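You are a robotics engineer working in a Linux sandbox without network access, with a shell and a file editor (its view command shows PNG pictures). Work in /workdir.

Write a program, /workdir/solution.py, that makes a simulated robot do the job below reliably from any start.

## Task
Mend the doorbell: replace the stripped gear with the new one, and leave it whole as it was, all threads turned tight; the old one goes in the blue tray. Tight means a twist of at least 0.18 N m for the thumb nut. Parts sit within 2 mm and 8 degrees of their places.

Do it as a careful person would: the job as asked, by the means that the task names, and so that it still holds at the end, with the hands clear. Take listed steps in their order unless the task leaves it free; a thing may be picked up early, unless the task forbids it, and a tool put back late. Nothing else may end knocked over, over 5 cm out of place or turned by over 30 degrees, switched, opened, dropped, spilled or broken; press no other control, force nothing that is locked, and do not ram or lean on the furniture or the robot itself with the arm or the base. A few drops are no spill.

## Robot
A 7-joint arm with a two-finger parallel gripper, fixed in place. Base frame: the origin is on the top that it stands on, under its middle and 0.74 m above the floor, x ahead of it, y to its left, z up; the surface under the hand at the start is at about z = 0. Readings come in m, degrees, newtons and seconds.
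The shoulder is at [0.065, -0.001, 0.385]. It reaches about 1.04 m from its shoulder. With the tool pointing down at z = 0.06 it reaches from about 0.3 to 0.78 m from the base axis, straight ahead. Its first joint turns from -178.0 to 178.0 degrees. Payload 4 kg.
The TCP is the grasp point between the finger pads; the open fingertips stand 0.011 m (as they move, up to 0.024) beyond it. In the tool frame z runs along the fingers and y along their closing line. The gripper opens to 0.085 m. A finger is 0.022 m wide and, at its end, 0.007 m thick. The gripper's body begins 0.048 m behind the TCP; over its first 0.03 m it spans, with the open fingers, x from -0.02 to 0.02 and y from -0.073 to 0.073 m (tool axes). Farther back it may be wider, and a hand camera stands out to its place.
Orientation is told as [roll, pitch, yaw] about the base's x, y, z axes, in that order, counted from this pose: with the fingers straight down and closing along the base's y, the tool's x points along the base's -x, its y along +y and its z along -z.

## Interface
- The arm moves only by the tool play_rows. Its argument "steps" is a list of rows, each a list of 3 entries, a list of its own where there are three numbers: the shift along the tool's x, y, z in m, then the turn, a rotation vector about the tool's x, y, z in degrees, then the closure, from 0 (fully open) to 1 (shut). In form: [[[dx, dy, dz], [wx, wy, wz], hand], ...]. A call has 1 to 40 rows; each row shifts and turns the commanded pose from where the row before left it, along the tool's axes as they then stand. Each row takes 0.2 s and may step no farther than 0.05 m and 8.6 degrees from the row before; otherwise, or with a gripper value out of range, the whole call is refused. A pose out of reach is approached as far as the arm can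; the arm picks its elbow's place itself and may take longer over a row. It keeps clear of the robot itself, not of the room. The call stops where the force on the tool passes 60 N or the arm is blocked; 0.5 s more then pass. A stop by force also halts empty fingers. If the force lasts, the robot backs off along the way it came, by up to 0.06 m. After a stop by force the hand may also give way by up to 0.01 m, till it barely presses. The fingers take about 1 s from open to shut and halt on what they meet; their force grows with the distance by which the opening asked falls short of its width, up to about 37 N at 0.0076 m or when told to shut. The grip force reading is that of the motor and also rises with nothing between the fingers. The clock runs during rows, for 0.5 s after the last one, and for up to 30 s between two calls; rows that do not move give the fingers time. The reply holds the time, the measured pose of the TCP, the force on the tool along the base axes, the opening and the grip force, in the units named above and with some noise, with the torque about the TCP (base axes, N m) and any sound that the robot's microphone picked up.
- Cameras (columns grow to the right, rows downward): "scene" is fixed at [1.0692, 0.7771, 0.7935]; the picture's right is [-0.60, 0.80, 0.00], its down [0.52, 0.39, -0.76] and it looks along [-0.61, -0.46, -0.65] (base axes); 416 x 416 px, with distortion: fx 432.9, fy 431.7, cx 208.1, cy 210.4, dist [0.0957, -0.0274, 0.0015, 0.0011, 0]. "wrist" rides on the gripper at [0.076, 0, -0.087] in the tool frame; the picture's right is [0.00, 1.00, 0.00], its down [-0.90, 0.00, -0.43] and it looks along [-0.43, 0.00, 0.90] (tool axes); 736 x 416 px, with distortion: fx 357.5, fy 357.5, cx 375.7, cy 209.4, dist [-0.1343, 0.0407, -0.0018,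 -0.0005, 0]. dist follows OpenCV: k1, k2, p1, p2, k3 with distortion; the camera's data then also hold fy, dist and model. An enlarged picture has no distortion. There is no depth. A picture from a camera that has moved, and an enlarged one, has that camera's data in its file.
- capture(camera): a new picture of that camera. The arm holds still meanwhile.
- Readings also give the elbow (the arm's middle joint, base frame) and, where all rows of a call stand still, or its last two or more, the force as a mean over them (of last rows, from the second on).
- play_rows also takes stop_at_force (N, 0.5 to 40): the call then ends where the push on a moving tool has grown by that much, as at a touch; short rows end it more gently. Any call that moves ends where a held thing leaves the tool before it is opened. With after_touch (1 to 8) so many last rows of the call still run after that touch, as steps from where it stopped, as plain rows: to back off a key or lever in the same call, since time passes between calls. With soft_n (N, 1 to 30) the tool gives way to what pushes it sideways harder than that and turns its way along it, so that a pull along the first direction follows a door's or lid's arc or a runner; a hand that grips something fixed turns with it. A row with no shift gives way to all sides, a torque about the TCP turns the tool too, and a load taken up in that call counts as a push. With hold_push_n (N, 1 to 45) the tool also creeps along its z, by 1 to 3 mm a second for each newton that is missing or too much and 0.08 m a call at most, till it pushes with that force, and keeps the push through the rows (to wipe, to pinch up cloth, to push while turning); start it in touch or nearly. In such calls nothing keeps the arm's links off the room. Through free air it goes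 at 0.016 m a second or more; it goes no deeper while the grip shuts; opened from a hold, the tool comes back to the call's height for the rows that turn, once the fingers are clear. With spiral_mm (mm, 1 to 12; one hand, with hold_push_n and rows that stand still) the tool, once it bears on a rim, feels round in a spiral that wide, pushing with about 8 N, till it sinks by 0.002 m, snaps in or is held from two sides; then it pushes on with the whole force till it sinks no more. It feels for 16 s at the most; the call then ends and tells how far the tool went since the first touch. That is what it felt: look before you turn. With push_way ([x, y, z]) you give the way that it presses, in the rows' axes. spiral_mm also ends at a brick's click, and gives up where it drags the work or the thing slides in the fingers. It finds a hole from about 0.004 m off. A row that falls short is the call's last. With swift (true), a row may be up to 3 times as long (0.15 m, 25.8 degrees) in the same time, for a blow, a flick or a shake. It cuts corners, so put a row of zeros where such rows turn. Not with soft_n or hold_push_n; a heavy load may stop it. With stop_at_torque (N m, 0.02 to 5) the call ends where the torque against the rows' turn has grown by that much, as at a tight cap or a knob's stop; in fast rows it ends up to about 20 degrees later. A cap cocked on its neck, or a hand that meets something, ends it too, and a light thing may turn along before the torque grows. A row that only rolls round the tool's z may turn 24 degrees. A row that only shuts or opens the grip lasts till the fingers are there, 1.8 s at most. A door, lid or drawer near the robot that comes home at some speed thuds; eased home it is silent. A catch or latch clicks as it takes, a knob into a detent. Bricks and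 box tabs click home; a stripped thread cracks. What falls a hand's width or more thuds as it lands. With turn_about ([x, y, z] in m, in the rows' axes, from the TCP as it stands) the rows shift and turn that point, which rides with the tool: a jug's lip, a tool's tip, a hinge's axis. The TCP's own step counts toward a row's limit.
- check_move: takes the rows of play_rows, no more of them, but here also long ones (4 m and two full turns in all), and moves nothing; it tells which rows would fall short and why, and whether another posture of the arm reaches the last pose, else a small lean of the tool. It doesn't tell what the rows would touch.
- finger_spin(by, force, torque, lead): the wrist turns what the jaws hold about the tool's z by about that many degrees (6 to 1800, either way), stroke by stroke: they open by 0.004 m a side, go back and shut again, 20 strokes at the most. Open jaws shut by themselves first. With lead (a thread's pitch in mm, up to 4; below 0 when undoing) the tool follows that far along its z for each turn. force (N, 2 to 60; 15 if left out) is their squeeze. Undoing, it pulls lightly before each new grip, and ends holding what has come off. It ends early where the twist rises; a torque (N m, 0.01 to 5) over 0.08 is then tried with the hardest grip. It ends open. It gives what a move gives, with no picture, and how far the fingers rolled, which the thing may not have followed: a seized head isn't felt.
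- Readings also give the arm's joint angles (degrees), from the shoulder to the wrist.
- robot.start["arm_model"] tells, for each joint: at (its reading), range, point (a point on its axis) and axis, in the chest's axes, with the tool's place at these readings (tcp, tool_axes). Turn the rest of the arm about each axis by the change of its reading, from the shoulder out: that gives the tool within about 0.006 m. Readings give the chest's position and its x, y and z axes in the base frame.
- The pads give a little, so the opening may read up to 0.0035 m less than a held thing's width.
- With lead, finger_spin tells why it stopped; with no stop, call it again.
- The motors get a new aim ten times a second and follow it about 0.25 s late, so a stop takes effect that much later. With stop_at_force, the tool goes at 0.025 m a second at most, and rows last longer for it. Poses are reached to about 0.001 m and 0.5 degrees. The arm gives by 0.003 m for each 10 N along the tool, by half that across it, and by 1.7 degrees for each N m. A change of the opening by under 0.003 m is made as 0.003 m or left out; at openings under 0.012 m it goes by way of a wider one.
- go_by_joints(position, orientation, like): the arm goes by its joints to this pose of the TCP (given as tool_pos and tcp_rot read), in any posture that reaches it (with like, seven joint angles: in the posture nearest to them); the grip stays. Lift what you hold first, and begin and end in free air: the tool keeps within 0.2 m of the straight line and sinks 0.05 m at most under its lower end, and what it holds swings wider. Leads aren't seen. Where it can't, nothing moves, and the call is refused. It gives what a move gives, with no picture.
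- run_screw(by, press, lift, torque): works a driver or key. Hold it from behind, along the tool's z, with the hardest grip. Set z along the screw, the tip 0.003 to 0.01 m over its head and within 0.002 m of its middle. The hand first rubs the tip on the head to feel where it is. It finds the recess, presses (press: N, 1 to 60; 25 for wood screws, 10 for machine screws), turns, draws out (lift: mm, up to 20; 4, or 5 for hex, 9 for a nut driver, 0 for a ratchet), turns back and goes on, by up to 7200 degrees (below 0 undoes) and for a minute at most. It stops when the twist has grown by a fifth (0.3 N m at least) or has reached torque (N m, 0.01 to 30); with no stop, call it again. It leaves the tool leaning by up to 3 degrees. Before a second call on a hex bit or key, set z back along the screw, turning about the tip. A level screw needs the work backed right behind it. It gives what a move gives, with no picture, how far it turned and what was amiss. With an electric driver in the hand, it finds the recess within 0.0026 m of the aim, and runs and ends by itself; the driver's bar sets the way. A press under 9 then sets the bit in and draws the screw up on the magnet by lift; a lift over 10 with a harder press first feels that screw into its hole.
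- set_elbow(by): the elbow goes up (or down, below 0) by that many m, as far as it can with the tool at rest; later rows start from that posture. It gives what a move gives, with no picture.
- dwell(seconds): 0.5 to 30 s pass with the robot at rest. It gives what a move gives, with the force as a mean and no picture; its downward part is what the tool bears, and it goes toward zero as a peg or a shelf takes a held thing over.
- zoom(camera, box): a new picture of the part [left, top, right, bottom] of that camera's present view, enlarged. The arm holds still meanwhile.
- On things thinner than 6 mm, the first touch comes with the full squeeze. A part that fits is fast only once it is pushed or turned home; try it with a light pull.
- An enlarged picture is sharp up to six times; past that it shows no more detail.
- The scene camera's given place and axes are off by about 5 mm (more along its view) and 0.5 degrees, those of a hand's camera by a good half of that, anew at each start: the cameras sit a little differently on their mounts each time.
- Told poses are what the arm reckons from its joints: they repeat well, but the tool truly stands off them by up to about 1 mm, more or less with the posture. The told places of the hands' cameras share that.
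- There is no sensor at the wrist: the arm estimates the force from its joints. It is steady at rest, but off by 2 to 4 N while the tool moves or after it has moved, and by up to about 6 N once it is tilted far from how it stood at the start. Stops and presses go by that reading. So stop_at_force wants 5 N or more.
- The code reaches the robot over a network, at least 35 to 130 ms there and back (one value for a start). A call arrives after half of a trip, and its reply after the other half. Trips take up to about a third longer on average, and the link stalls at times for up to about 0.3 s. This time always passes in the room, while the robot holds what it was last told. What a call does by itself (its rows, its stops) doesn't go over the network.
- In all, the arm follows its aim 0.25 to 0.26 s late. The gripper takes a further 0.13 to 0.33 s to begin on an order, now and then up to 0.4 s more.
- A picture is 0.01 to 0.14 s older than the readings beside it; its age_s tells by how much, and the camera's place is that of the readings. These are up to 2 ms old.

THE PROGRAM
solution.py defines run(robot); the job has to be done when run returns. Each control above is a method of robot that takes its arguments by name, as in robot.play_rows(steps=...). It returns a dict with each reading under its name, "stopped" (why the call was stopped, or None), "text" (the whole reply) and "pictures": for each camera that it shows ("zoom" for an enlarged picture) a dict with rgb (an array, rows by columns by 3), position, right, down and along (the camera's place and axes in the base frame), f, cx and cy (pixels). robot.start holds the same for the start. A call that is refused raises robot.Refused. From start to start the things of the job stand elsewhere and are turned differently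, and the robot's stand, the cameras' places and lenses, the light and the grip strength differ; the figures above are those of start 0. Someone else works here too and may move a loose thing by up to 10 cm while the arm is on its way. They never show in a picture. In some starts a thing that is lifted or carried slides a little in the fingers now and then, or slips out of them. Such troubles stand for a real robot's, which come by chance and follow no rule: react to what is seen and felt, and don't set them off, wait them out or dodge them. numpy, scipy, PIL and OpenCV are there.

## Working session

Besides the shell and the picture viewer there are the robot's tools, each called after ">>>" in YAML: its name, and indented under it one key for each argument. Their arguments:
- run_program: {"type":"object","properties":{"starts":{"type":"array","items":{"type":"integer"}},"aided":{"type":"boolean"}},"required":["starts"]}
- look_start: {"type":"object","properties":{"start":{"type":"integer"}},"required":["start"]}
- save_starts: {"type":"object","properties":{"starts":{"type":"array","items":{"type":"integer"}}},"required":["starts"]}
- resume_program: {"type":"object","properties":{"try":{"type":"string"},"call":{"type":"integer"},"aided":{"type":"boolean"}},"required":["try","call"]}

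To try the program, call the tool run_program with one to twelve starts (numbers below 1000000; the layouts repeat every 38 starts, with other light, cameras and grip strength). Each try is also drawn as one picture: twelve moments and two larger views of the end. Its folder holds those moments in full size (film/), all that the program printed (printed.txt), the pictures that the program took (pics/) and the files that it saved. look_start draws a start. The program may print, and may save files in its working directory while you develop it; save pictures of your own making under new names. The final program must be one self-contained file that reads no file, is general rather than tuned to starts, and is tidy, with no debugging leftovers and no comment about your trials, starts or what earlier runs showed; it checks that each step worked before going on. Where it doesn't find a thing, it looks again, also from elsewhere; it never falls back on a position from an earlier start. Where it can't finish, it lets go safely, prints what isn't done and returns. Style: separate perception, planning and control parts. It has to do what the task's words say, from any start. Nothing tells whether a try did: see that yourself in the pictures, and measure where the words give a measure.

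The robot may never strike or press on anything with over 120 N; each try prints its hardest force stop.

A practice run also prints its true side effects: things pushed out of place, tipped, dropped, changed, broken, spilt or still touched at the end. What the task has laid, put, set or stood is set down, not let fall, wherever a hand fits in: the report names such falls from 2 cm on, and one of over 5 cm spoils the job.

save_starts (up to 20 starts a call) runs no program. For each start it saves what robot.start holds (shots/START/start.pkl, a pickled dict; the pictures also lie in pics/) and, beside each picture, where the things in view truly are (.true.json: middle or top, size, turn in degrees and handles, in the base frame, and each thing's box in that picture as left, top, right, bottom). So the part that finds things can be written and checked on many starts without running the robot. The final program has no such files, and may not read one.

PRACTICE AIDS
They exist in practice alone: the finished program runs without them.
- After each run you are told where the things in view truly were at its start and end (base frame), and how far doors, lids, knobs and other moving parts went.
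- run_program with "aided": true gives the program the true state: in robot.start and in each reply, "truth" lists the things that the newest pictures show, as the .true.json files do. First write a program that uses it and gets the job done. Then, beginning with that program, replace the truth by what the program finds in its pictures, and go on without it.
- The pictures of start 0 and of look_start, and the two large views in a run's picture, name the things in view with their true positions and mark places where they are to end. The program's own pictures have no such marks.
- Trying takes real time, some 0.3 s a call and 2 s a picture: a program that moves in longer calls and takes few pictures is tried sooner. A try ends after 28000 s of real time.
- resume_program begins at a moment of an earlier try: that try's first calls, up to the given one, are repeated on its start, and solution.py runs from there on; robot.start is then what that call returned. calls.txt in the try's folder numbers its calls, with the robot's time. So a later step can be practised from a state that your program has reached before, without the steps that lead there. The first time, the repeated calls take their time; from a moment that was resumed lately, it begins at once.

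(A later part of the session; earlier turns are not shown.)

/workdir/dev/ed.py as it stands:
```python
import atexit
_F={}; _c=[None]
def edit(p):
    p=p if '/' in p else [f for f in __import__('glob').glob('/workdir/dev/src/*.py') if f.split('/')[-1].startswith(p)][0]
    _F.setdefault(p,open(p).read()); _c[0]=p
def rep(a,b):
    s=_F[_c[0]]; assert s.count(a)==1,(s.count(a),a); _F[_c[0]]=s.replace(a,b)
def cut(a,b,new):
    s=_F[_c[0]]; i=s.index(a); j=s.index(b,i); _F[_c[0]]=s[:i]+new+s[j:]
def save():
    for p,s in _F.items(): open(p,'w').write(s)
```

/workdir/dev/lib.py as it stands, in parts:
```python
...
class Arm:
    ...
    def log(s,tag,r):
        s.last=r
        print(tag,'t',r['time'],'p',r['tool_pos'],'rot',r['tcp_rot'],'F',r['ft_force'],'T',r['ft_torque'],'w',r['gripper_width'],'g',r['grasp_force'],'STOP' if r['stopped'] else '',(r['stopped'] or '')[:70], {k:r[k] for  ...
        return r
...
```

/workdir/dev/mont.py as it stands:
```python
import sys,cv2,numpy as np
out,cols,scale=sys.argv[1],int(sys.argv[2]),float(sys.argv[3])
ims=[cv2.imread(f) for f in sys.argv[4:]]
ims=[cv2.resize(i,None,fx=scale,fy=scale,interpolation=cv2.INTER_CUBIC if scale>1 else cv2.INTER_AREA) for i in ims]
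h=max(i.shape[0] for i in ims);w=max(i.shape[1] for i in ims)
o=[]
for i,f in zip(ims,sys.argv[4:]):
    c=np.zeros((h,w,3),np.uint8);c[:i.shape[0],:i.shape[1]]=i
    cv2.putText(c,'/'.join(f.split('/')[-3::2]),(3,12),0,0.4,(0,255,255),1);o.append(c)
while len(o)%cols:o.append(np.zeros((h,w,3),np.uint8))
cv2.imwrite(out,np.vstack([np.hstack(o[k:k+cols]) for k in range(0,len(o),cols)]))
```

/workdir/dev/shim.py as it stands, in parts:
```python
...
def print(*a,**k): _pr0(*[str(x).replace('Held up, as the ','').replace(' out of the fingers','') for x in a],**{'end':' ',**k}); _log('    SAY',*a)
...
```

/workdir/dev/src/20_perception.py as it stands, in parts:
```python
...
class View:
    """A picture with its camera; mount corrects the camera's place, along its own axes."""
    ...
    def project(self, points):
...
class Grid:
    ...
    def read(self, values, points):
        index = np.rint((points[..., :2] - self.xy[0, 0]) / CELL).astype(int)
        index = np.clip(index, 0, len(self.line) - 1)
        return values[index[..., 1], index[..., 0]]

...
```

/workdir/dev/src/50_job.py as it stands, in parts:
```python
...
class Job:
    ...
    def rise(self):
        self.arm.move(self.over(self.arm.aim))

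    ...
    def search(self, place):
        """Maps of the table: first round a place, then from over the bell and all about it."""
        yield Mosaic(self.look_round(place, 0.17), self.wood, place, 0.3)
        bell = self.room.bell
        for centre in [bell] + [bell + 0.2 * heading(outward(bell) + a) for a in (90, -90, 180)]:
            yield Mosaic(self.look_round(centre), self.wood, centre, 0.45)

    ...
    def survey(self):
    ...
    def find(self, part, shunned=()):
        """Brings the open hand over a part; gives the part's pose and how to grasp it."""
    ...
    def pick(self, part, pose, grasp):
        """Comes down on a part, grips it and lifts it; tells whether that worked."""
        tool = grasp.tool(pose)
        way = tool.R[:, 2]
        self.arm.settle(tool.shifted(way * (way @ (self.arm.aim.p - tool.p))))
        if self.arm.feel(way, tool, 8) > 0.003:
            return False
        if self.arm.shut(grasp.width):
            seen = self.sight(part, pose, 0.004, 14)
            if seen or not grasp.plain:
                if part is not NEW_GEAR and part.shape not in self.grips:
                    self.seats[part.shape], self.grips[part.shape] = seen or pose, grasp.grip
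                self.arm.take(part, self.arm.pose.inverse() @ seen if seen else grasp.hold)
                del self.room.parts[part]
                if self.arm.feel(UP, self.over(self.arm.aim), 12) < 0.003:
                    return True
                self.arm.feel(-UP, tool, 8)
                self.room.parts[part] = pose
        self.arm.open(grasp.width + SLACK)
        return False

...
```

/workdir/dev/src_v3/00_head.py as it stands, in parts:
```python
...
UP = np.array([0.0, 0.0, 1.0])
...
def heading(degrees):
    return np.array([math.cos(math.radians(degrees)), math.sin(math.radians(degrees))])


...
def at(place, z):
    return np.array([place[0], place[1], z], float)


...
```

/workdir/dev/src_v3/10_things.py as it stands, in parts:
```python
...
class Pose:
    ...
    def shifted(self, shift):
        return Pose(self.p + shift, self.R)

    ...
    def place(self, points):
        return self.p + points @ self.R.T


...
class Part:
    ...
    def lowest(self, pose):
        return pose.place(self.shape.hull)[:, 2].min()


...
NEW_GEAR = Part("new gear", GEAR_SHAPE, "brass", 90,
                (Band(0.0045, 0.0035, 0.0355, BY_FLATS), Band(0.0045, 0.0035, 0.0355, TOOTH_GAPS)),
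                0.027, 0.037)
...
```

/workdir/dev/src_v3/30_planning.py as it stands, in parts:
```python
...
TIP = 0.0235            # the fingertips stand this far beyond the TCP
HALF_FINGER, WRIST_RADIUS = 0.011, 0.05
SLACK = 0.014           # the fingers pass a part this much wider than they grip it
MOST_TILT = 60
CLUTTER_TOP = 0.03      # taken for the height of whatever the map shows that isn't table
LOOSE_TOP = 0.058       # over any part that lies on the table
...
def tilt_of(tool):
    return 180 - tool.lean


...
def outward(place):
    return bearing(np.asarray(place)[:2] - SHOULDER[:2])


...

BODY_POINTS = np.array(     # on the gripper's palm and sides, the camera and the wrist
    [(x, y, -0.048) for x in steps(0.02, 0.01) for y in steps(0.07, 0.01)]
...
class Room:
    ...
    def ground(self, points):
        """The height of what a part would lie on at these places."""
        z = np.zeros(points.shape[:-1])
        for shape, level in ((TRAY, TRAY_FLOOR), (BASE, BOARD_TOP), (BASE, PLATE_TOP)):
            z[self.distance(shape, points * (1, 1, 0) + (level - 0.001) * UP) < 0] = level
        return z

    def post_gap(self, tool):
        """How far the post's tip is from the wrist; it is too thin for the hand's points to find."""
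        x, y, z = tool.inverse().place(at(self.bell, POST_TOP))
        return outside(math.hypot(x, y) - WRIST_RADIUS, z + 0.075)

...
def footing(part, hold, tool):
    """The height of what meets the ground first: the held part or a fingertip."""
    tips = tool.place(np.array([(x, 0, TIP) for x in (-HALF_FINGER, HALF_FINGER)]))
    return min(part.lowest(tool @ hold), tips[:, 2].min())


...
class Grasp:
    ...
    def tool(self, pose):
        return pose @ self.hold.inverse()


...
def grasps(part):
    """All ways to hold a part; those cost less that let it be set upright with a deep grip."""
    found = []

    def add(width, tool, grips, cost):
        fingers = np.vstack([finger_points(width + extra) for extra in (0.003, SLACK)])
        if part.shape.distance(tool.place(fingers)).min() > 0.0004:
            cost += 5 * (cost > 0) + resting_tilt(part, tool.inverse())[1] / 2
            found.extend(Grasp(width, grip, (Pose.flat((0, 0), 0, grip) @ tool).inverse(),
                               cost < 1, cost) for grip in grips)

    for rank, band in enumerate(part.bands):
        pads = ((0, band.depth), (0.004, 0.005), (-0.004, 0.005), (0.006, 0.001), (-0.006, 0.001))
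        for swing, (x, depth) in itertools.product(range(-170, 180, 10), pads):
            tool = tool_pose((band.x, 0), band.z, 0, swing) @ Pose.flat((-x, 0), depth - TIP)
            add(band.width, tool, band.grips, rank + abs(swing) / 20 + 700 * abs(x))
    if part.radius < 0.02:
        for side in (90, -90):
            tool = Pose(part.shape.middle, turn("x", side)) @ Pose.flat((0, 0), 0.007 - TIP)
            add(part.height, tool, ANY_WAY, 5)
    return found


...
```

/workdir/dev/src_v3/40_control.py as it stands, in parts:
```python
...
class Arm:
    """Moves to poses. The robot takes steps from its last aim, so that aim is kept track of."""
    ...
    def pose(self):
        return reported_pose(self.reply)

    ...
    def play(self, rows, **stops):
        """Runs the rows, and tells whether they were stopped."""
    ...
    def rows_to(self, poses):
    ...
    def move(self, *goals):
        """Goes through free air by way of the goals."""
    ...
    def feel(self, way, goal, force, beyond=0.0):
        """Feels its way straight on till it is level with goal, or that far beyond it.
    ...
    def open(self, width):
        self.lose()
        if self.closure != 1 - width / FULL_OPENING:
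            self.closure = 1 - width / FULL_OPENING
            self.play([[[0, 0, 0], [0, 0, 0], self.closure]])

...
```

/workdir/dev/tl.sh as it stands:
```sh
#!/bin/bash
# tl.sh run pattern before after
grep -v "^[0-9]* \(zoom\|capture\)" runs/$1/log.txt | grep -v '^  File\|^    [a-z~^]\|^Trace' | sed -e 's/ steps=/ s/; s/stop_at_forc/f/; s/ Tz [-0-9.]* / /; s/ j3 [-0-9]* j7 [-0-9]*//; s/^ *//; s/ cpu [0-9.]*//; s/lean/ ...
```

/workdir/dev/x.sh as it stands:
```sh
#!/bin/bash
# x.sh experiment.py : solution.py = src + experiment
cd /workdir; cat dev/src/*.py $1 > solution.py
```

>>> run_program:
  starts: [80,89,91,62,75,55,54,56]
  aided: true

```text
start 80: the program ran to its end; ended at 635 s after 331 calls; force stops 0; side effects: none; picture: runs/032_start80/film.png
truly, at the start (base frame, m): new gear middle [0.839, -0.266, 0.004], turned -79.0 degrees; brass gong middle [0.636, -0.057, 0.059], turned 135.0 degrees; thumb nut middle [0.636, -0.057, 0.094], turned 135.0 degrees; scrap top [0.46, 0.092, 0.004], turned 131.0 degrees; blue tray middle [0.46, 0.092, 0.013], turned 131.0 degrees; maple block middle [0.298, 0.36, 0.01], turned -135.0 degrees; walnut strip middle [0.194, 0.245, 0.01], turned -135.0 degrees; maple block middle [0.247, 0.411, 0.01], turned -134.0 degrees
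truly, at the end (base frame, m): brass gong middle [0.636, -0.057, 0.059], turned 136.0 degrees; thumb nut middle [0.636, -0.057, 0.094], turned -51.0 degrees; stripped gear middle [0.46, 0.092, 0.008], turned -152.0 degrees; scrap top [0.46, 0.092, 0.004], turned 131.0 degrees; leaflet middle [0.391, -0.207, 0.133], turned 151.0 degrees; blue tray middle [0.46, 0.092, 0.013], turned 131.0 degrees
gong slipped. The doorbell is mended.

start 89: the program ran to its end; ended at 621 s after 318 calls; force stops 0; side effects: none; picture: runs/032_start89/film.png
truly, at the start (base frame, m): new gear middle [0.833, -0.397, 0.004], turned 130.0 degrees; brass gong middle [0.601, -0.163, 0.059], turned 135.0 degrees; thumb nut middle [0.601, -0.163, 0.094], turned 135.0 degrees; scrap top [0.424, -0.014, 0.004], turned 131.0 degrees; blue tray middle [0.424, -0.014, 0.013], turned 131.0 degrees; leaflet middle [0.351, -0.283, 0.133], turned 152.0 degrees
truly, at the end (base frame, m): brass gong middle [0.601, -0.163, 0.059], turned 134.0 degrees; thumb nut middle [0.601, -0.163, 0.094], turned -44.0 degrees; stripped gear middle [0.426, -0.013, 0.008], turned -149.0 degrees; scrap top [0.424, -0.014, 0.004], turned 131.0 degrees; leaflet middle [0.351, -0.283, 0.133], turned 152.0 degrees; blue tray middle [0.424, -0.014, 0.013], turned 131.0 degrees
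The doorbell is mended.

start 91: the program ran to its end; ended at 699 s after 374 calls; force stops 0; side effects: none; picture: runs/032_start91/film.png
truly, at the start (base frame, m): new gear middle [0.769, 0.445, 0.004], turned -123.0 degrees; brass gong middle [0.49, 0.41, 0.059], turned -180.0 degrees; thumb nut middle [0.49, 0.41, 0.094], turned -180.0 degrees; scrap top [0.26, 0.39, 0.004], turned 176.0 degrees; blue tray middle [0.26, 0.39, 0.013], turned 176.0 degrees; maple block middle [-0.044, 0.465, 0.01], turned -90.0 degrees; walnut strip middle [-0.036, 0.31, 0.01], turned -89.0 degrees
truly, at the end (base frame, m): brass gong middle [0.489, 0.411, 0.059], turned 180.0 degrees; thumb nut middle [0.49, 0.41, 0.094], turned 1.0 degrees; stripped gear middle [0.259, 0.392, 0.008], turned -107.0 degrees; scrap top [0.26, 0.39, 0.004], turned 176.0 degrees; blue tray middle [0.26, 0.39, 0.013], turned 176.0 degrees; leaflet middle [0.345, 0.077, 0.133], turned 174.0 degrees
gong slipped. gong slipped. The doorbell is mended.

start 62: the program ran to its end; ended at 612 s after 317 calls; force stops 0; side effects: none; picture: runs/032_start62/film.png
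truly, at the start (base frame, m): new gear middle [0.851, -0.267, 0.004], turned -35.0 degrees; brass gong middle [0.636, -0.127, 0.059], turned 135.0 degrees; thumb nut middle [0.636, -0.127, 0.094], turned 135.0 degrees; scrap top [0.46, 0.021, 0.004], turned 131.0 degrees; blue tray middle [0.46, 0.021, 0.013], turned 131.0 degrees
truly, at the end (base frame, m): brass gong middle [0.637, -0.128, 0.059], turned 134.0 degrees; thumb nut middle [0.636, -0.127, 0.094], turned -16.0 degrees; stripped gear middle [0.459, 0.021, 0.008], turned -152.0 degrees; scrap top [0.46, 0.021, 0.004], turned 131.0 degrees; blue tray middle [0.46, 0.021, 0.013], turned 131.0 degrees; leaflet middle [0.376, -0.343, 0.133], turned 138.0 degrees
The doorbell is mended.

start 75: the program ran to its end; ended at 729 s after 371 calls; force stops 0; side effects: none; picture: runs/032_start75/film.png
truly, at the start (base frame, m): new gear middle [0.775, -0.333, 0.004], turned 52.0 degrees; brass gong middle [0.636, -0.127, 0.059], turned 135.0 degrees; thumb nut middle [0.636, -0.127, 0.094], turned 135.0 degrees; scrap top [0.46, 0.021, 0.004], turned 131.0 degrees; maple block middle [0.298, 0.289, 0.01], turned -135.0 degrees; maple block middle [0.247, 0.34, 0.01], turned -134.0 degrees; walnut strip middle [0.194, 0.174, 0.01], turned -135.0 degrees; blue tray middle [0.46, 0.021, 0.013], turned 131.0 degrees; maple block middle [0.196, 0.391, 0.01], turned -135.0 degrees; walnut strip middle [0.156, 0.211, 0.01], turned -134.0 degrees; walnut strip middle [0.119, 0.249, 0.01], turned -134.0 degrees
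truly, at the end (base frame, m): brass gong middle [0.636, -0.127, 0.059], turned 134.0 degrees; thumb nut middle [0.636, -0.127, 0.094], turned -14.0 degrees; stripped gear middle [0.461, 0.023, 0.008], turned -149.0 degrees; scrap top [0.46, 0.021, 0.004], turned 131.0 degrees; blue tray middle [0.46, 0.021, 0.013], turned 131.0 degrees; leaflet middle [0.401, -0.369, 0.133], turned 151.0 degrees
striker slipped. striker slipped. The doorbell is mended.

start 55: the program ran to its end; ended at 296 s after 156 calls; force stops 0; side effects: none; picture: runs/032_start55/film.png
truly, at the start (base frame, m): new gear middle [0.761, 0.351, 0.004], turned 36.0 degrees; brass gong middle [0.59, 0.41, 0.059], turned -180.0 degrees; thumb nut middle [0.59, 0.41, 0.094], turned -180.0 degrees; scrap top [0.36, 0.39, 0.004], turned 176.0 degrees; leaflet middle [0.496, 0.121, 0.133], turned 159.0 degrees; blue tray middle [0.36, 0.39, 0.013], turned 176.0 degrees; walnut strip middle [0.064, 0.31, 0.01], turned -89.0 degrees
truly, at the end (base frame, m): new gear middle [0.869, 0.335, 0.004], turned 97.0 degrees; brass gong middle [0.59, 0.41, 0.059], turned -180.0 degrees; thumb nut middle [0.59, 0.41, 0.094], turned -180.0 degrees; scrap top [0.36, 0.39, 0.004], turned 176.0 degrees; leaflet middle [0.496, 0.121, 0.133], turned 159.0 degrees
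Stopped, as the new gear couldn't be picked up. Not done: find the new gear; take off the thumb nut; take off the gong; take off the striker; take off the pinion; lay in the tray the stripped gear; put on the new gear; put on the pinion; put on the striker; put on the gong; screw on the thumb nut

start 54: the program ran to its end; ended at 628 s after 324 calls; force stops 0; side effects: none; picture: runs/032_start54/film.png
truly, at the start (base frame, m): new gear middle [0.628, -0.27, 0.004], turned -113.0 degrees; brass gong middle [0.566, -0.127, 0.059], turned 135.0 degrees; thumb nut middle [0.566, -0.127, 0.094], turned 135.0 degrees; scrap top [0.389, 0.021, 0.004], turned 131.0 degrees; leaflet middle [0.327, -0.317, 0.133], turned 122.0 degrees; blue tray middle [0.389, 0.021, 0.013], turned 131.0 degrees
truly, at the end (base frame, m): brass gong middle [0.566, -0.128, 0.059], turned 135.0 degrees; thumb nut middle [0.566, -0.127, 0.094], turned -19.0 degrees; stripped gear middle [0.391, 0.022, 0.008], turned -150.0 degrees; scrap top [0.389, 0.021, 0.004], turned 131.0 degrees; blue tray middle [0.389, 0.021, 0.013], turned 131.0 degrees; leaflet middle [0.327, -0.317, 0.133], turned 122.0 degrees
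The doorbell is mended.

start 56: the program ran to its end; ended at 634 s after 330 calls; force stops 0; side effects: none; picture: runs/032_start56/film.png
truly, at the start (base frame, m): new gear middle [0.588, -0.095, 0.004], turned 132.0 degrees; brass gong middle [0.495, -0.127, 0.059], turned 135.0 degrees; thumb nut middle [0.495, -0.127, 0.094], turned 135.0 degrees; scrap top [0.318, 0.021, 0.004], turned 131.0 degrees; blue tray middle [0.318, 0.021, 0.013], turned 131.0 degrees
truly, at the end (base frame, m): brass gong middle [0.495, -0.128, 0.059], turned 134.0 degrees; thumb nut middle [0.495, -0.127, 0.094], turned -15.0 degrees; stripped gear middle [0.318, 0.021, 0.008], turned -149.0 degrees; scrap top [0.318, 0.021, 0.004], turned 131.0 degrees; leaflet middle [0.354, -0.361, 0.133], turned 127.0 degrees; blue tray middle [0.318, 0.021, 0.013], turned 131.0 degrees
new gear slipped. The doorbell is mended.
```

```bash
cd /workdir; dev/tl.sh 032_start55 "LOC gear" 0 42 190 | head -120
```

```text
LOC gear [7.590e-01 3.494e-01 5.000e-04] yaw 35.9 l 0.2 score 0.215 from [0.762 0.351 0.004] ERR [-2. -1.6 0.5] yaw -0.1 tt 0
GRASP new gear l 0 w 0.0355 grip 348.75 plain False tilt 20 rest [20. 0.] wt -2
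33 get_ready/find/travel/move s20 t 65.1 [0.7386,0.3404,0.0849] [0.2,19.8,-155.6] F [0.2,-0.9,-0.2] w 0.0853 
34 persist/get_ready/find/open s1 t 66.5 [0.7386,0.3403,0.0846] [0.2,19.8,-155.6] F [0.4,-0.8,-0.3] w 0.0493 
FIT gear [0.7592 0.3496 0. ] yaw 35.9 l 0.0 score 0.232 d [0.2 0.2 0. ] ERR [-1.8 -1.4 0. ] yaw -0.1 tt 0
GRASP new gear l 0 w 0.0355 grip 348.75 plain False tilt 20 rest [20. 0.] wt -2
36 pick_up/find/travel/move s8 t 68.9 [0.7397,0.3404,0.0839] [0.0,20.2,-155.3] F [1.5,0.6,-1.7] w 0.0493 
FIT gear [0.7591 0.3494 0. ] yaw 35.9 l 0.0 score 0.230 d [-0.1 -0.2 0. ] ERR [-1.9 -1.6 0. ] yaw -0.1 tt 0
38 pick_up/pick/settle/move s1 t 69.8 [0.7384,0.3401,0.0837] [0.0,20.2,-155.3] F [1.7,0.4,-1.2] w 0.0493 
39 get_ready/pick_up/pick/feel s15 f=8 t 73.4 [0.7579,0.3487,0.0272] [0.0,20.2,-155.3] F [1.1,0.5,0.0] w 0.0493 
40 get_ready/pick_up/pick/shut s1 t 75.2 [0.7589,0.3495,0.0326] [-0.1,20.5,-155.3] F [0.3,-0.7,0.7] w 0.0 STOP row 1: the held thing left the tool; the commanded pose is now the measured one
TRUE new gear (0.764,0.353,0.004) 36.0 0 0.0
41 get_ready/pick_up/pick/open s1 t 77.0 [0.7588,0.3497,0.0329] [-0.1,20.5,-155.3] F [0.1,0.0,0.2] w 0.0497 
TRUE new gear (0.767,0.346,0.004) 36.0 0 0.0
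42 get_ready/pick_up/rise/move s2 t 77.9 [0.7399,0.3411,0.0892] [-0.1,20.6,-155.3] F [0.3,0.5,0.1] w 0.0497 
GRASP new gear l 0 w 0.0355 grip 11.25 plain False tilt 20 rest [20. 0.] wt 21
43 pick_up/find/travel/move s10 t 80.7 [0.7448,0.3333,0.0839] [-0.1,19.8,-132.8] F [0.6,0.6,-0.2] w 0.0497 
FIT gear [0.7661 0.3443 0. ] yaw 36.2 l 0.0 score 0.224 d [ 7. -5.2 0. ] ERR [-0.9 -1.7 0. ] yaw 0.2 tt 0
45 pick_up/pick/settle/move s1 t 81.6 [0.7503,0.3274,0.0827] [-0.3,19.8,-132.9] F [0.7,0.3,-0.6] w 0.0497 
46 get_ready/pick_up/pick/feel s15 f=8 t 85.2 [0.7646,0.3424,0.0266] [-0.2,19.8,-132.9] F [0.9,-1.0,-0.1] w 0.0497 
47 get_ready/pick_up/pick/shut s1 t 86.8 [0.7663,0.3441,0.0328] [0.1,20.5,-132.3] F [1.8,-0.4,0.4] w 0.0 STOP row 1: the held thing left the tool; the commanded pose is now the measured one 
TRUE new gear (0.775,0.345,0.004) 35.0 0 0.0
48 get_ready/pick_up/pick/open s1 t 88.4 [0.7663,0.3442,0.0331] [0.1,20.5,-132.3] F [2.3,-0.2,0.0] w 0.0497 
49 get_ready/pick_up/rise/move s2 t 89.5 [0.7521,0.3288,0.089] [0.1,20.6,-132.3] F [1.0,-1.9,-0.3] w 0.0497 
50 guesses/search/look_round/open s1 t 90.8 [0.752,0.329,0.0892] [0.1,20.6,-132.3] F [1.1,-1.5,-1.1] w 0.0853 
51 look_round/stances/travel/move s18 t 95.0 [0.6755,0.293,0.1709] [0.1,0.0,-10.6] F [-0.6,0.6,-0.4] w 0.0853 
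53 look_round/stances/travel/move s10 t 97.6 [0.6755,0.2926,0.1695] [0.0,-0.1,-82.7] F [-0.1,-0.7,-1.3] w 0.0853 
55 look_round/stances/travel/move s10 t 100.2 [0.6758,0.2929,0.1698] [-0.1,-0.1,-154.7] F [-0.9,-0.4,0.2] w 0.0853 
57 look_round/stances/travel/move s10 t 102.8 [0.6756,0.293,0.1697] [0.1,0.1,133.1] F [0.3,-0.4,0.2] w 0.0853 
59 look_round/stances/travel/move s10 t 105.5 [0.675,0.293,0.1691] [0.1,-0.1,61.4] F [-0.4,0.1,-0.8] w 0.0853 
61 inspect/stances/travel/move s4 t 107.3 [0.6767,0.2974,0.1504] [0.1,0.0,85.7] F [-1.9,0.7,-0.2] w 0.0853 
63 inspect/stances/travel/move s16 t 111.1 [0.6764,0.2972,0.1504] [0.2,0.0,-154.2] F [-0.1,-0.4,-1.3] w 0.0853 
65 inspect/stances/travel/move s16 t 115.0 [0.6765,0.2976,0.1492] [0.0,0.0,-34.2] F [0.6,0.2,0.1] w 0.0853 
LOC gear [0.7734 0.3448 0.0013] yaw 35.6 l 0.5 score 0.289 from [0.773 0.344 0.004] ERR [-1.6 -0.1 1.3] yaw 0.6 tt 0
GRASP new gear l 0 w 0.0355 grip 326.25 plain False tilt 20 rest [20. 0.] wt -24
67 pick_up/find/travel/move s22 t 124.8 [0.7507,0.3442,0.084] [0.0,20.0,-178.2] F [0.3,1.1,-0.7] w 0.0853 
68 get_ready/pick_up/find/open s1 t 126.2 [0.7505,0.3444,0.085] [0.0,20.0,-178.2] F [0.2,0.8,-0.3] w 0.0493 
FIT gear [0.7735 0.3436 0. ] yaw 35.6 l 0.0 score 0.229 d [ 0.1 -1.2 0. ] ERR [-1.5 -1.4 0. ] yaw 0.6 tt 0
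70 pick_up/pick/settle/move s1 t 127.0 [0.751,0.343,0.0846] [0.0,20.0,-178.2] F [0.4,0.4,0.3] w 0.0493 
71 get_ready/pick_up/pick/feel s16 f=8 t 130.9 [0.7719,0.3426,0.0268] [0.0,20.0,-178.2] F [0.8,0.2,0.1] w 0.0493 
72 get_ready/pick_up/pick/shut s1 t 132.7 [0.7734,0.3442,0.0327] [-0.1,20.2,-178.3] F [1.0,-0.1,4.8] w 0.0 
TRUE new gear (0.779,0.353,0.004) 34.0 0 0.0
73 get_ready/pick_up/pick/open s1 t 134.9 [0.7732,0.3441,0.0326] [-0.1,20.2,-178.3] F [0.0,0.6,-1.2] w 0.0493 
TRUE new gear (0.779,0.356,0.004) 33.0 0 0.0
74 get_ready/pick_up/rise/move s2 t 136.6 [0.7521,0.3425,0.0835] [-0.1,20.3,-178.2] F [-0.7,-0.2,-0.6] w 0.0493 
GRASP new gear l 0 w 0.0355 grip 33.75 plain False tilt 30 rest [30. 0.] wt 44
75 pick_up/find/travel/move s18 t 141.7 [0.7598,0.3077,0.0833] [0.0,29.9,-110.4] F [1.3,-0.2,-0.4] w 0.0493 
FIT gear [0.7708 0.3491 0. ] yaw 34.7 l 0.0 score 0.038 d [-2.7 5.4 0. ] ERR [-8.2 -6.9 0. ] yaw 1.7 tt 0
77 guesses/search/look_round/open s1 t 143.4 [0.7598,0.3077,0.0832] [0.0,29.9,-110.4] F [1.3,-0.1,-0.4] w 0.0853 
78 look_round/stances/travel/move s18 t 147.6 [0.6736,0.2961,0.1703] [0.2,-0.1,-10.1] F [-1.8,0.0,-1.0] w 0.0853 
80 look_round/stances/travel/move s10 t 150.3 [0.6737,0.2962,0.1703] [-0.1,-0.2,-82.5] F [-1.0,-0.8,-1.1] w 0.0853 
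82 look_round/stances/travel/move s10 t 152.9 [0.6737,0.2963,0.1705] [-0.1,0.0,-154.5] F [0.0,-0.5,-0.8] w 0.0853 
84 look_round/stances/travel/move s10 t 155.5 [0.6736,0.296,0.1699] [-0.2,0.0,133.6] F [-0.7,1.0,-0.3] w 0.0853 
86 look_round/stances/travel/move s10 t 158.1 [0.6736,0.2964,0.1693] [-0.1,0.0,61.6] F [0.1,-0.7,-0.5] w 0.0853 
88 inspect/stances/travel/move s5 t 160.0 [0.6723,0.3044,0.1507] [0.3,0.1,86.7] F [0.4,0.8,-0.5] w 0.0853 
90 inspect/stances/travel/move s16 t 163.8 [0.672,0.3043,0.1502] [0.0,-0.1,-153.6] F [-0.2,0.3,-0.4] w 0.0853 
92 inspect/stances/travel/move s16 t 167.7 [0.6721,0.3038,0.1503] [0.1,-0.1,-33.7] F [-1.2,-0.9,-0.8] w 0.0853 
LOC gear [7.774e-01 3.552e-01 7.000e-04] yaw 33.5 l 0.5 score 0.291 from [0.776 0.356 0.004] ERR [-1.6 -0.8 0.7] yaw 0.5 tt 0
GRASP new gear l 0 w 0.0355 grip 326.25 plain False tilt 40 rest [40. 0.] wt -27
94 pick_up/find/travel/move s25 t 179.0 [0.7192,0.356,0.0821] [0.2,40.0,179.9] F [2.7,0.9,-1.6] w 0.0853 
95 get_ready/pick_up/find/open s1 t 180.3 [0.7192,0.3559,0.0819] [0.2,40.0,180.0] F [2.7,0.8,-1.5] w 0.0493 
FIT gear [0.7771 0.3543 0. ] yaw 33.5 l 0.0 score 0.302 d [-0.3 -0.9 0. ] ERR [-1.9 -1.7 0. ] yaw 0.5 tt 0
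97 pick_up/pick/settle/move s1 t 181.2 [0.7195,0.3547,0.082] [0.2,40.0,180.0] F [1.6,1.9,-1.2] w 0.0493 
98 get_ready/pick_up/pick/feel s19 f=8 t 185.6 [0.7669,0.3536,0.0247] [0.2,40.0,180.0] F [0.0,0.3,-1.2] w 0.0493 
99 get_ready/pick_up/pick/shut s1 t 187.6 [0.7662,0.3538,0.0251] [0.2,39.8,179.9] F [0.3,0.5,-1.5] w 0.0 
TRUE new gear (0.799,0.357,0.004) 89.0 0 0.0
100 get_ready/pick_up/pick/open s1 t 189.3 [0.7667,0.3546,0.0251] [0.2,39.7,180.0] F [0.5,0.2,-0.4] w 0.0497 
TRUE new gear (0.8,0.358,0.004) 87.0 0 0.0
101 get_ready/pick_up/rise/move s2 t 190.4 [0.718,0.3545,0.0833] [-0.2,40.0,179.4] F [2.1,0.6,-1.2] w 0.0497 
102 guesses/search/look_round/open s1 t 191.8 [0.7181,0.3545,0.0832] [-0.1,40.0,179.4] F [1.9,0.5,-1.3] w 0.0853 
103 look_round/stances/travel/move s21 t 196.6 [0.6599,0.3235,0.1698] [0.1,0.2,64.2] F [-1.0,1.0,-1.3] w 0.0853 
105 look_round/stances/travel/move s10 t 199.4 [0.66,0.3237,0.17] [-0.1,0.0,136.3] F [-0.8,0.0,-0.3] w 0.0853 
107 look_round/stances/travel/move s10 t 202.0 [0.66,0.3231,0.17] [0.1,-0.1,-151.5] F [-0.6,0.9,-0.9] w 0.0853 
109 look_round/stances/travel/move s10 t 204.6 [0.6605,0.3229,0.1697] [0.0,-0.1,-79.8] F [-1.3,-0.8,-0.5] w 0.0853 
111 look_round/stances/travel/move s10 t 207.2 [0.6597,0.3232,0.1698] [0.1,0.1,-7.5] F [-0.1,1.0,-1.5] w 0.0853 
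113 inspect/stances/travel/move s5 t 209.2 [0.6756,0.2991,0.1501] [0.0,0.1,-34.1] F [-0.4,0.2,-0.2] w 0.0853 
115 inspect/stances/travel/move s16 t 213.0 [0.6757,0.2987,0.1498] [-0.1,-0.1,-154.3] F [-0.8,0.1,-0.5] w 0.0853 
117 inspect/stances/travel/move s16 t 216.9 [0.6751,0.2994,0.1497] [-0.1,0.0,85.7] F [-0.9,-0.2,-1.1] w 0.0853 
LOC gear [ 7.985e-01 3.584e-01 -2.000e-04] yaw -1.8 l 0.8 score 0.282 from [0.797 0.358 0.004] ERR [-1.4 0.3 -0.2] yaw 1.2 tt 0
GRASP new gear l 0 w 0.0355 grip 33.75 plain False tilt 40 rest [40. 0.] wt 6
119 pick_up/find/travel/move s23 t 228.4 [0.749,0.3276,0.0835] [0.1,39.8,-148.0] F [2.5,-0.1,-0.7] w 0.0853 
120 get_ready/pick_up/find/open s1 t 229.8 [0.7489,0.3277,0.0834] [0.1,39.8,-148.0] F [2.4,-0.1,-0.8] w 0.0493 
FIT gear [0.7977 0.357 0. ] yaw -2.2 l 0.0 score 0.270 d [-0.9 -1.4 0. ] ERR [-2.3 -1. 0. ] yaw 0.8 tt 0
122 pick_up/pick/settle/move s1 t 230.7 [0.749,0.3266,0.0834] [0.3,40.3,-148.4] F [2.2,0.6,-1.5] w 0.0493 
123 get_ready/pick_up/pick/feel s19 f=8 t 235.1 [0.7898,0.3516,0.0266] [0.3,40.3,-148.4] F [1.0,0.2,-0.4] w 0.0493 
124 get_ready/pick_up/pick/shut s1 t 236.6 [0.7915,0.3528,0.0318] [0.2,40.7,-148.6] F [1.7,0.3,4.7] w 0.0 
TRUE new gear (0.808,0.355,0.004) 88.0 0 0.0
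125 get_ready/pick_up/pick/open s1 t 238.6 [0.7913,0.3529,0.0319] [0.2,40.7,-148.6] F [1.8,0.2,-0.2] w 0.0493 
TRUE new gear (0.812,0.349,0.004) 88.0 0 0.0
126 get_ready/pick_up/rise/move s2 t 239.5 [0.7476,0.3264,0.0837] [0.0,40.3,-148.7] F [1.0,0.2,-0.8] w 0.0493 
GRASP new gear l 0 w 0.0355 grip 56.25 plain False tilt 30 rest [30. 0.] wt 28
127 pick_up/find/travel/move s14 t 243.5 [0.7751,0.3257,0.0843] [0.1,30.1,-126.1] F [1.6,-1.5,0.6] w 0.0493 
FIT gear [0.7931 0.351 0. ] yaw -12.6 l 0.0 score 0.029 d [-4.6 -6. 0. ] ERR [-18.9 2. 0. ] yaw -10.6 tt 0
129 guesses/search/look_round/open s1 t 245.2 [0.7752,0.3256,0.0836] [0.0,30.2,-126.2] F [1.4,-0.4,0.6] w 0.0853 
130 look_round/stances/travel/move s19 t 249.6 [0.6735,0.297,0.1688] [0.1,0.5,-10.2] F [-1.4,-0.2,-0.9] w 0.0853 
132 look_round/stances/travel/move s10 t 252.2 [0.6738,0.2966,0.1697] [0.2,-0.1,-82.3] F [-0.1,-0.3,-0.4] w 0.0853 
134 look_round/stances/travel/move s10 t 254.8 [0.6734,0.2969,0.1698] [0.0,-0.2,-154.3] F [-0.6,0.2,-0.2] w 0.0853 
136 look_round/stances/travel/move s10 t 257.4 [0.6733,0.2972,0.1696] [0.0,0.2,133.6] F [-0.6,-0.2,-0.1] w 0.0853 
138 look_round/stances/travel/move s10 t 260.0 [0.6736,0.2969,0.1699] [-0.2,-0.2,61.5] F [-0.2,-0.3,-0.6] w 0.0853 
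140 inspect/stances/travel/move s4 t 261.8 [0.6807,0.2879,0.1497] [0.2,0.0,85.0] F [-0.4,-0.5,-0.5] w 0.0853 
142 inspect/stances/travel/move s16 t 265.6 [0.6803,0.2875,0.1494] [0.2,-0.2,-154.9] F [-0.1,0.7,-1.7] w 0.0853 
144 inspect/stances/travel/move s16 t 269.4 [0.6802,0.2882,0.1495] [0.3,0.2,-35.0] F [0.4,0.8,0.6] w 0.0853 
LOC gear [ 8.112e-01 3.485e-01 -3.000e-04] yaw -1.7 l 0.2 score 0.277 from [0.81 0.348 0.004] ERR [-0.8 -0.5 -0.3] yaw 0.3 tt 0
GRASP new gear l 0 w 0.0355 grip 56.25 plain False tilt 30 rest [30. 0.] wt 30
146 pick_up/find/travel/move s18 t 280.6 [0.7889,0.3167,0.0836] [0.2,30.0,-125.2] F [2.5,-0.3,0.1] w 0.0853 
147 get_ready/pick_up/find/open s1 t 282.0 [0.7888,0.3169,0.0836] [0.3,30.0,-125.1] F [2.5,-0.5,0.1] w 0.0493 
FIT gear [0.8099 0.3475 0. ] yaw -1.7 l 0.0 score 0.246 d [-1.4 -1. 0. ] ERR [-2.1 -1.5 0. ] yaw 0.3 tt 0
149 pick_up/pick/settle/move s1 t 282.9 [0.788,0.3159,0.083] [0.2,30.0,-125.2] F [0.8,-0.7,0.2] w 0.0493 
150 get_ready/pick_up/pick/feel s17 f=8 t 286.8 [0.8065,0.3424,0.0266] [0.2,29.9,-125.1] F [2.0,0.2,0.0] w 0.0493 
TRUE new gear (0.869,0.335,0.004) 97.0 0 0.0
151 get_ready/pick_up/pick/shut s1 t 288.4 [0.8064,0.3425,0.0268] [0.2,29.9,-125.1] F [2.0,0.3,0.0] w 0.0 
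152 get_ready/pick_up/pick/open s1 t 289.9 [0.8064,0.3425,0.0268] [0.2,29.9,-125.1] F [2.0,0.3,0.0] w 0.0497 
153 get_ready/pick_up/rise/move s2 t 291.0 [0.7871,0.3155,0.0837] [0.3,30.0,-125.1] F [1.9,0.9,1.0] w 0.0497 
SAY Stopped,as the new gear couldn't be picked up.
154 withdraw/let_go/open s1 t 292.2 [0.7871,0.3155,0.0838] [0.2,30.0,-125.1] F [1.9,0.9,0.7] w 0.0637 
155 withdraw/feel s8 f=20 t 294.3 [0.7873,0.3154,0.1142] [0.3,30.0,-125.1] F [2.3,-0.5,-0.1] w 0.0637 
156 withdraw/move s3 t 295.6 [0.7877,0.3153,0.2204] [0.1,30.0,-125.3] F [2.9,-0.9,0.3] w 0.0637 
SAY Not done: find the new gear; take off the thumb nut; take off the gong; take off the striker; take off the pinion; lay in the tray the stripped gear; put on the new gear; put on the pini
```

```bash
cd /workdir && cat > dev/picks.py <<'E'
import glob,re,sys,numpy as np
for f in sorted(glob.glob('runs/0[23]*_start*/log.txt')):
    L=open(f).read().split('\n'); g=None
    for i,l in enumerate(L):
        if 'GRASP' in l and 'none' not in l: g=l
        if ' FIT ' in l: ft=l
        if 'pick/shut' in l and g and re.search(sys.argv[1],g) and int(re.search(r'tilt (\d+)',g)[1])>=int(sys.argv[2]):
            prev=[x for x in L[:i] if 'pick/' in x and 'feel' in x][-1]
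            P=lambda s:np.array(eval(re.search(r't [\d.]+ (\[.*?\])',s)[1])); F=lambda s:eval(re.search(r'F (\[.*?\])',s)[1])
            a,b=P(prev),P(l); R=eval(re.search(r'\] (\[.*?\]) F',prev)[1]); m=re.search(r'FIT \w+ \[(.*?)\].*ERR \[(.*?)\]',ft)
            c=np.array(m[1].split(),float); e=np.array(m[2].split(),float); way=np.array([np.cos(np.radians(R[2]+180)),np.sin(np.radians(R[2]+180))])
            t=np.radians(R[1]); corner=a[2]-0.0235*np.cos(t)-0.011*abs(np.sin(t))
            tip=a[:2]+way*0.0235*np.sin(t); off=(c[:2]-tip)@way
            print(f[5:-8],f"tilt {R[1]:.0f} corner {corner*1e3:.1f} off {off*1e3:.1f} err {e[:2]@way:.1f} Fz {F(prev)[2]} dz {(b-a)[2]*1e3:.1f} Fz {F(l)[2]} w",re.search(r' w ([\d.]+)',l)[1],'STOP' if 'STOP' in prev else '')
E
python dev/picks.py gear 5; echo; python dev/picks.py gear 0 | grep "tilt -\?0 " | awk '{print $5,$13,$17}' | sort -k2 -n | tail -5
```

```text
024_start4 tilt 30 corner 1.6 off -5.6 err 0.9 Fz -0.8 dz 0.2 Fz -1.5 w 0.0353 
025_start21 tilt 10 corner 3.0 off -5.9 err -0.1 Fz -0.2 dz -0.2 Fz 0.2 w 0.0353 
025_start25 tilt -6 corner 9.6 off -6.6 err -0.3 Fz -0.9 dz 0.4 Fz -0.4 w 0.03 
025_start25 tilt 16 corner 7.5 off 6.0 err -0.4 Fz -1.1 dz 0.3 Fz -0.7 w 0.0296 
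025_start25 tilt -22 corner 9.5 off -8.2 err -0.1 Fz -3.3 dz 0.3 Fz -3.1 w 0.032 
025_start36 tilt 10 corner 4.6 off 6.1 err 1.2 Fz 0.5 dz 0.6 Fz 1.0 w 0.0319 
025_start37 tilt 20 corner 1.4 off -5.9 err -0.9 Fz 2.3 dz 0.2 Fz 3.1 w 0.0353 
027_start21 tilt 10 corner 1.9 off -7.0 err -0.1 Fz -0.6 dz -0.2 Fz 0.0 w 0.0353 
027_start22 tilt -10 corner 0.0 off -5.7 err -1.5 Fz 3.1 dz 0.7 Fz 2.9 w 0.0353 
028_start38 tilt 20 corner 1.8 off -6.0 err -0.5 Fz -0.5 dz 0.0 Fz 0.7 w 0.0352 
028_start40 tilt 10 corner 1.8 off -6.5 err 1.2 Fz 0.3 dz 0.3 Fz 0.7 w 0.0352 
028_start41 tilt 10 corner 1.9 off -6.2 err -0.3 Fz -0.1 dz 0.2 Fz 0.3 w 0.0351 
028_start43 tilt 10 corner 2.0 off -6.0 err -1.0 Fz 0.0 dz 0.5 Fz 0.4 w 0.0354 
028_start45 tilt 10 corner 2.6 off -5.9 err -0.3 Fz 1.5 dz 0.4 Fz 0.8 w 0.0353 
031_start48 tilt 10 corner 1.8 off -6.6 err -0.2 Fz -0.1 dz 0.5 Fz -0.6 w 0.0352 
031_start50 tilt 10 corner 2.8 off -6.1 err -0.4 Fz 0.2 dz 0.7 Fz 0.3 w 0.0353 
032_start55 tilt 20 corner 1.3 off -6.7 err -2.4 Fz 0.0 dz 5.4 Fz 0.7 w 0.0 
032_start55 tilt 20 corner 0.8 off -5.5 err -1.9 Fz -0.1 dz 6.2 Fz 0.4 w 0.0 
032_start55 tilt 20 corner 1.0 off -6.4 err -1.5 Fz 0.1 dz 5.9 Fz 4.8 w 0.0 
032_start55 tilt 40 corner -0.4 off -4.9 err -1.9 Fz -1.2 dz 0.4 Fz -1.5 w 0.0 
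032_start55 tilt 40 corner 1.6 off -5.6 err -2.5 Fz -0.4 dz 5.2 Fz 4.7 w 0.0 
032_start55 tilt 30 corner 0.7 off -5.6 err -2.4 Fz 0.0 dz 0.2 Fz 0.0 w 0.0 
032_start62 tilt 30 corner 1.2 off -4.9 err 0.4 Fz 2.2 dz 0.2 Fz 0.2 w 0.0354 
032_start75 tilt 20 corner 1.2 off -6.3 err 1.3 Fz 0.8 dz 0.5 Fz -0.7 w 0.0353 
032_start80 tilt 30 corner 1.4 off -5.2 err -0.3 Fz -0.4 dz 0.8 Fz 0.2 w 0.0352 
032_start89 tilt 40 corner 0.7 off -4.3 err -0.6 Fz 0.1 dz 0.3 Fz 1.1 w 0.0352 
032_start91 tilt 30 corner -0.3 off -5.8 err -1.0 Fz -0.6 dz 0.4 Fz 0.1 w 0.0353 

1.2 0.8 0.0352
27.2 0.9 0.0353
-0.5 1.0 0.0353
27.0 1.2 0.0353
3.1 1.2 0.0347
```

```bash
cd /workdir && cat > dev/x7.py <<'E'
def run(robot):
    arm=Arm(robot); arm.closure=1-0.0495/0.085
    def tg(): return [(t['centre'],t['yaw'],t['tilt']) for t in arm.reply.get('truth') or [] if t['name']=='new gear']
    def corner(): return round(1e3*arm.pose.place(np.array([(x,0,TIP) for x in (-.011,.011)]))[:,2].min(),1)
    def shot(n):
        sc=View(robot.capture(camera='scene')['pictures']['scene']); u,v=sc.project(np.array([0.761,0.351,0.01]))
        cv2.imwrite(f's{n}.png',robot.zoom(camera='scene',box=[u-35,v-35,u+35,v+35])['pictures']['zoom']['rgb'][:,:,::-1])
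        cv2.imwrite(f'w{n}.png',robot.zoom(camera='wrist',box=[260,150,490,280])['pictures']['zoom']['rgb'][:,:,::-1])
    print(corner(),arm.reply['ft_force']); shot(0); a0=arm.aim
    for k in range(7):
        arm.play(arm.rows_to([arm.aim.shifted(-0.001*UP)])); print(corner(),robot.dwell(seconds=0.5)['ft_force'][2],end=' | ')
    arm.move(a0); print()
    for w in (0.044,0.040,0.037,0.034,0.030):
        arm.open(w); print(w,arm.width,corner(),arm.reply['ft_force'],arm.reply['grasp_force'],tg(),arm.reply['stopped'],arm.reply['text'][:150] if w<0.035 else '')
        if w in(0.037,0.034): shot(int(w*1000))
E
dev/x.sh dev/x7.py
```

```text
(no output)
```

>>> resume_program:
  try: "032_start55"
  call: 39
  aided: true

```text
start 55: the program ran to its end; ended at 94 s after 29 calls; force stops 0; side effects: db gear is still touched; picture: runs/033_start55/film.png
truly, at the start (base frame, m): new gear middle [0.761, 0.351, 0.004], turned 36.0 degrees; brass gong middle [0.59, 0.41, 0.059], turned -180.0 degrees; thumb nut middle [0.59, 0.41, 0.094], turned -180.0 degrees; scrap top [0.36, 0.39, 0.004], turned 176.0 degrees; leaflet middle [0.496, 0.121, 0.133], turned 159.0 degrees; blue tray middle [0.36, 0.39, 0.013], turned 176.0 degrees; walnut strip middle [0.064, 0.31, 0.01], turned -89.0 degrees
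truly, at the end (base frame, m): new gear middle [0.763, 0.353, 0.004], turned 34.0 degrees; brass gong middle [0.59, 0.41, 0.059], turned -180.0 degrees; thumb nut middle [0.59, 0.41, 0.094], turned -180.0 degrees; scrap top [0.36, 0.39, 0.004], turned 176.0 degrees; leaflet middle [0.496, 0.121, 0.133], turned 159.0 degrees; blue tray middle [0.36, 0.39, 0.013], turned 176.0 degrees
1.3 [1.1, 0.5, 0.0]
0.8 0.1 | -0.2 0.0 | -1.3 0.4 | -2.3 0.0 | -3.3 -0.7 | -3.6 0.4 | -3.6 1.9 | 
0.044 0.0443 2.4 [-0.2, 0.7, -1.0] 0.1 [([0.761, 0.351, 0.004], 36.0, 0)] None 
0.04 0.0403 2.4 [-0.2, 0.7, -1.0] 0.1 [([0.761, 0.351, 0.004], 36.0, 0)] None 
0.037 0.0371 2.4 [-0.1, 0.8, -1.0] 0.1 [([0.761, 0.351, 0.004], 36.0, 0)] None 
0.034 0.0349 2.6 [0.3, 0.8, -0.6] 1.1 [([0.761, 0.351, 0.004], 35.0, 0)] None time: 91.8
tool_pos: [0.7576, 0.3487, 0.0285]
tcp_rot: [0.0, 20.2, -155.3]
ft_force: [0.3, 0.8, -0.6]
mean force: [0.08, 0.78, -0.8]
ft_torque: [0.22,
0.03 0.0284 5.1 [-0.3, 0.1, 0.7] 0.2 [([0.763, 0.353, 0.004], 34.0, 0)] stopped in row 1: the held thing left the tool; the commanded pose is now the measured one time: 93.7
tool_pos: [0.7581, 0.3493, 0.031]
tcp_rot: [0.0, 20.2, -155.3]
ft_force: [-0.3, 0.1, 0.7]
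mean force: [0.17, 0.56, 0.76]
ft_torque: [0.18,
```

```bash
cd /workdir/runs/033_start55 && python ../../dev/mont.py /tmp/a.png 2 0.9 s0.png w0.png s34.png w34.png
```

```text
(no output)
```

View /tmp/a.png

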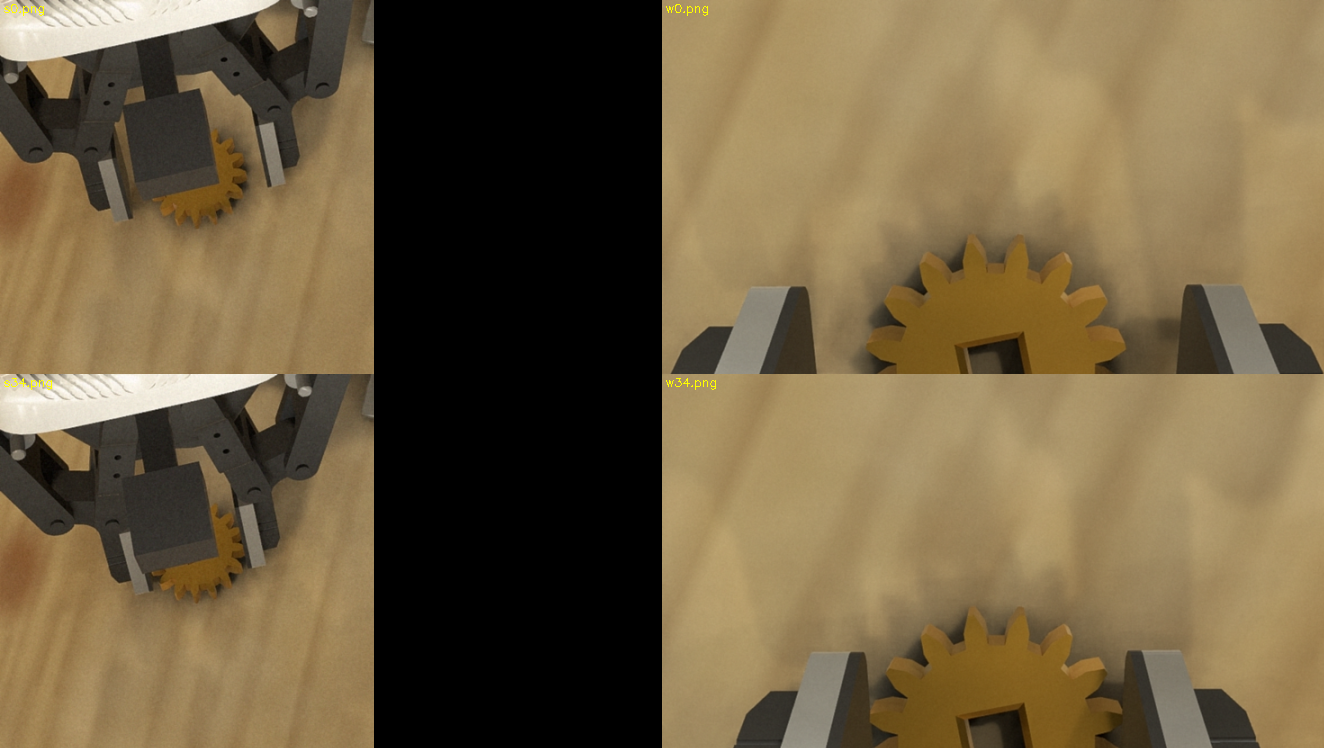

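```bash
cd /workdir && python - <<'E'
exec(open('/workdir/dev/ed.py').read())
edit('30')
rep('''        pads = ((0, band.depth), (0.004, 0.005), (-0.004, 0.005), (0.006, 0.001), (-0.006, 0.001))
''','''        pads = [(0, band.depth), *PAD_CORNERS, *((-x, depth) for x, depth in PAD_CORNERS)]
''')
rep('''MOST_TILT = 60
''','''PAD_CORNERS = ((0.004, 0.005), (0.006, 0.0015), (0.008, 0.0025))    # off the middle, behind the tip
MOST_TILT = 60
''')
rep('''    tips = tool.place(np.array([(x, 0, TIP) for x in (-HALF_FINGER, HALF_FINGER)]))
    return min(part.lowest(tool @ hold), tips[:, 2].min())
''','''    return min(part.lowest(tool @ hold), low_corner(tool)[2])
''')
rep('''BODY_POINTS = np.array(''','''def low_corner(tool):
    """The lower end of the edge that the fingertips make when they are shut."""
    return tool.place(np.array([-math.copysign(HALF_FINGER, tool.R[2, 0]), 0, TIP]))


BODY_POINTS = np.array(''')
rep('''    def post_gap(self, tool):''','''    def skims(self, tool):
        """Whether the tool is tilted, with a corner of its fingers just over the ground."""
        corner = low_corner(tool)
        return tilt_of(tool) > 5 and corner[2] - self.ground(corner) < 0.004

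    def post_gap(self, tool):''')
edit('50')
rep('''        if self.arm.shut(grasp.width):
            seen''','''        if self.room.skims(tool):   # only a corner takes the part, so it has to go all the way down
            self.arm.feel(-UP, tool, 6, 0.008)
            self.arm.move(self.arm.aim.shifted(0.001 * UP))
        if self.arm.shut(grasp.width):
            seen''')
save()
E
cat > dev/x8.py <<'E'
def run(robot):
    job=Job(robot); arm=job.arm; job.survey(); part=NEW_GEAR
    _sh=Arm.shut
    def shut(s,w):
        z=low_corner(s.pose)[2]; ok=_sh(s,w); print(f'c{z*1e3:.1f}/{low_corner(s.pose)[2]*1e3:.1f} F{s.reply["ft_force"][2]:.0f} w{s.width*1e3:.1f}',end=' '); return ok
    Arm.shut=shut
    for err,more in ((0,0),(0.0025,0),(-0.0025,0),(0,1),(0.002,1),(-0.002,1)):
        global FULL_STRETCH
        FULL_STRETCH=0.708-0.045*more
        try: pose,grasp=job.find(part)
        except Failure as f: print('nofind'); break
        p2=pose.shifted(at(err*heading(outward(pose.p)),0)); t=grasp.tool(p2)
        print(f'[t{tilt_of(t):.0f} e{err*1e3:.0f}',end=' ')
        try: ok=job.pick(part,p2,grasp)
        except Mishap as m: ok='slip'
        print(ok,end='] ')
        if arm.held:
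            arm.feel(-UP,t,6,0.008); arm.open(0.05); job.room.parts[part]=pose
        job.rise()
E
dev/x.sh dev/x8.py
```

```text
(no output)
```

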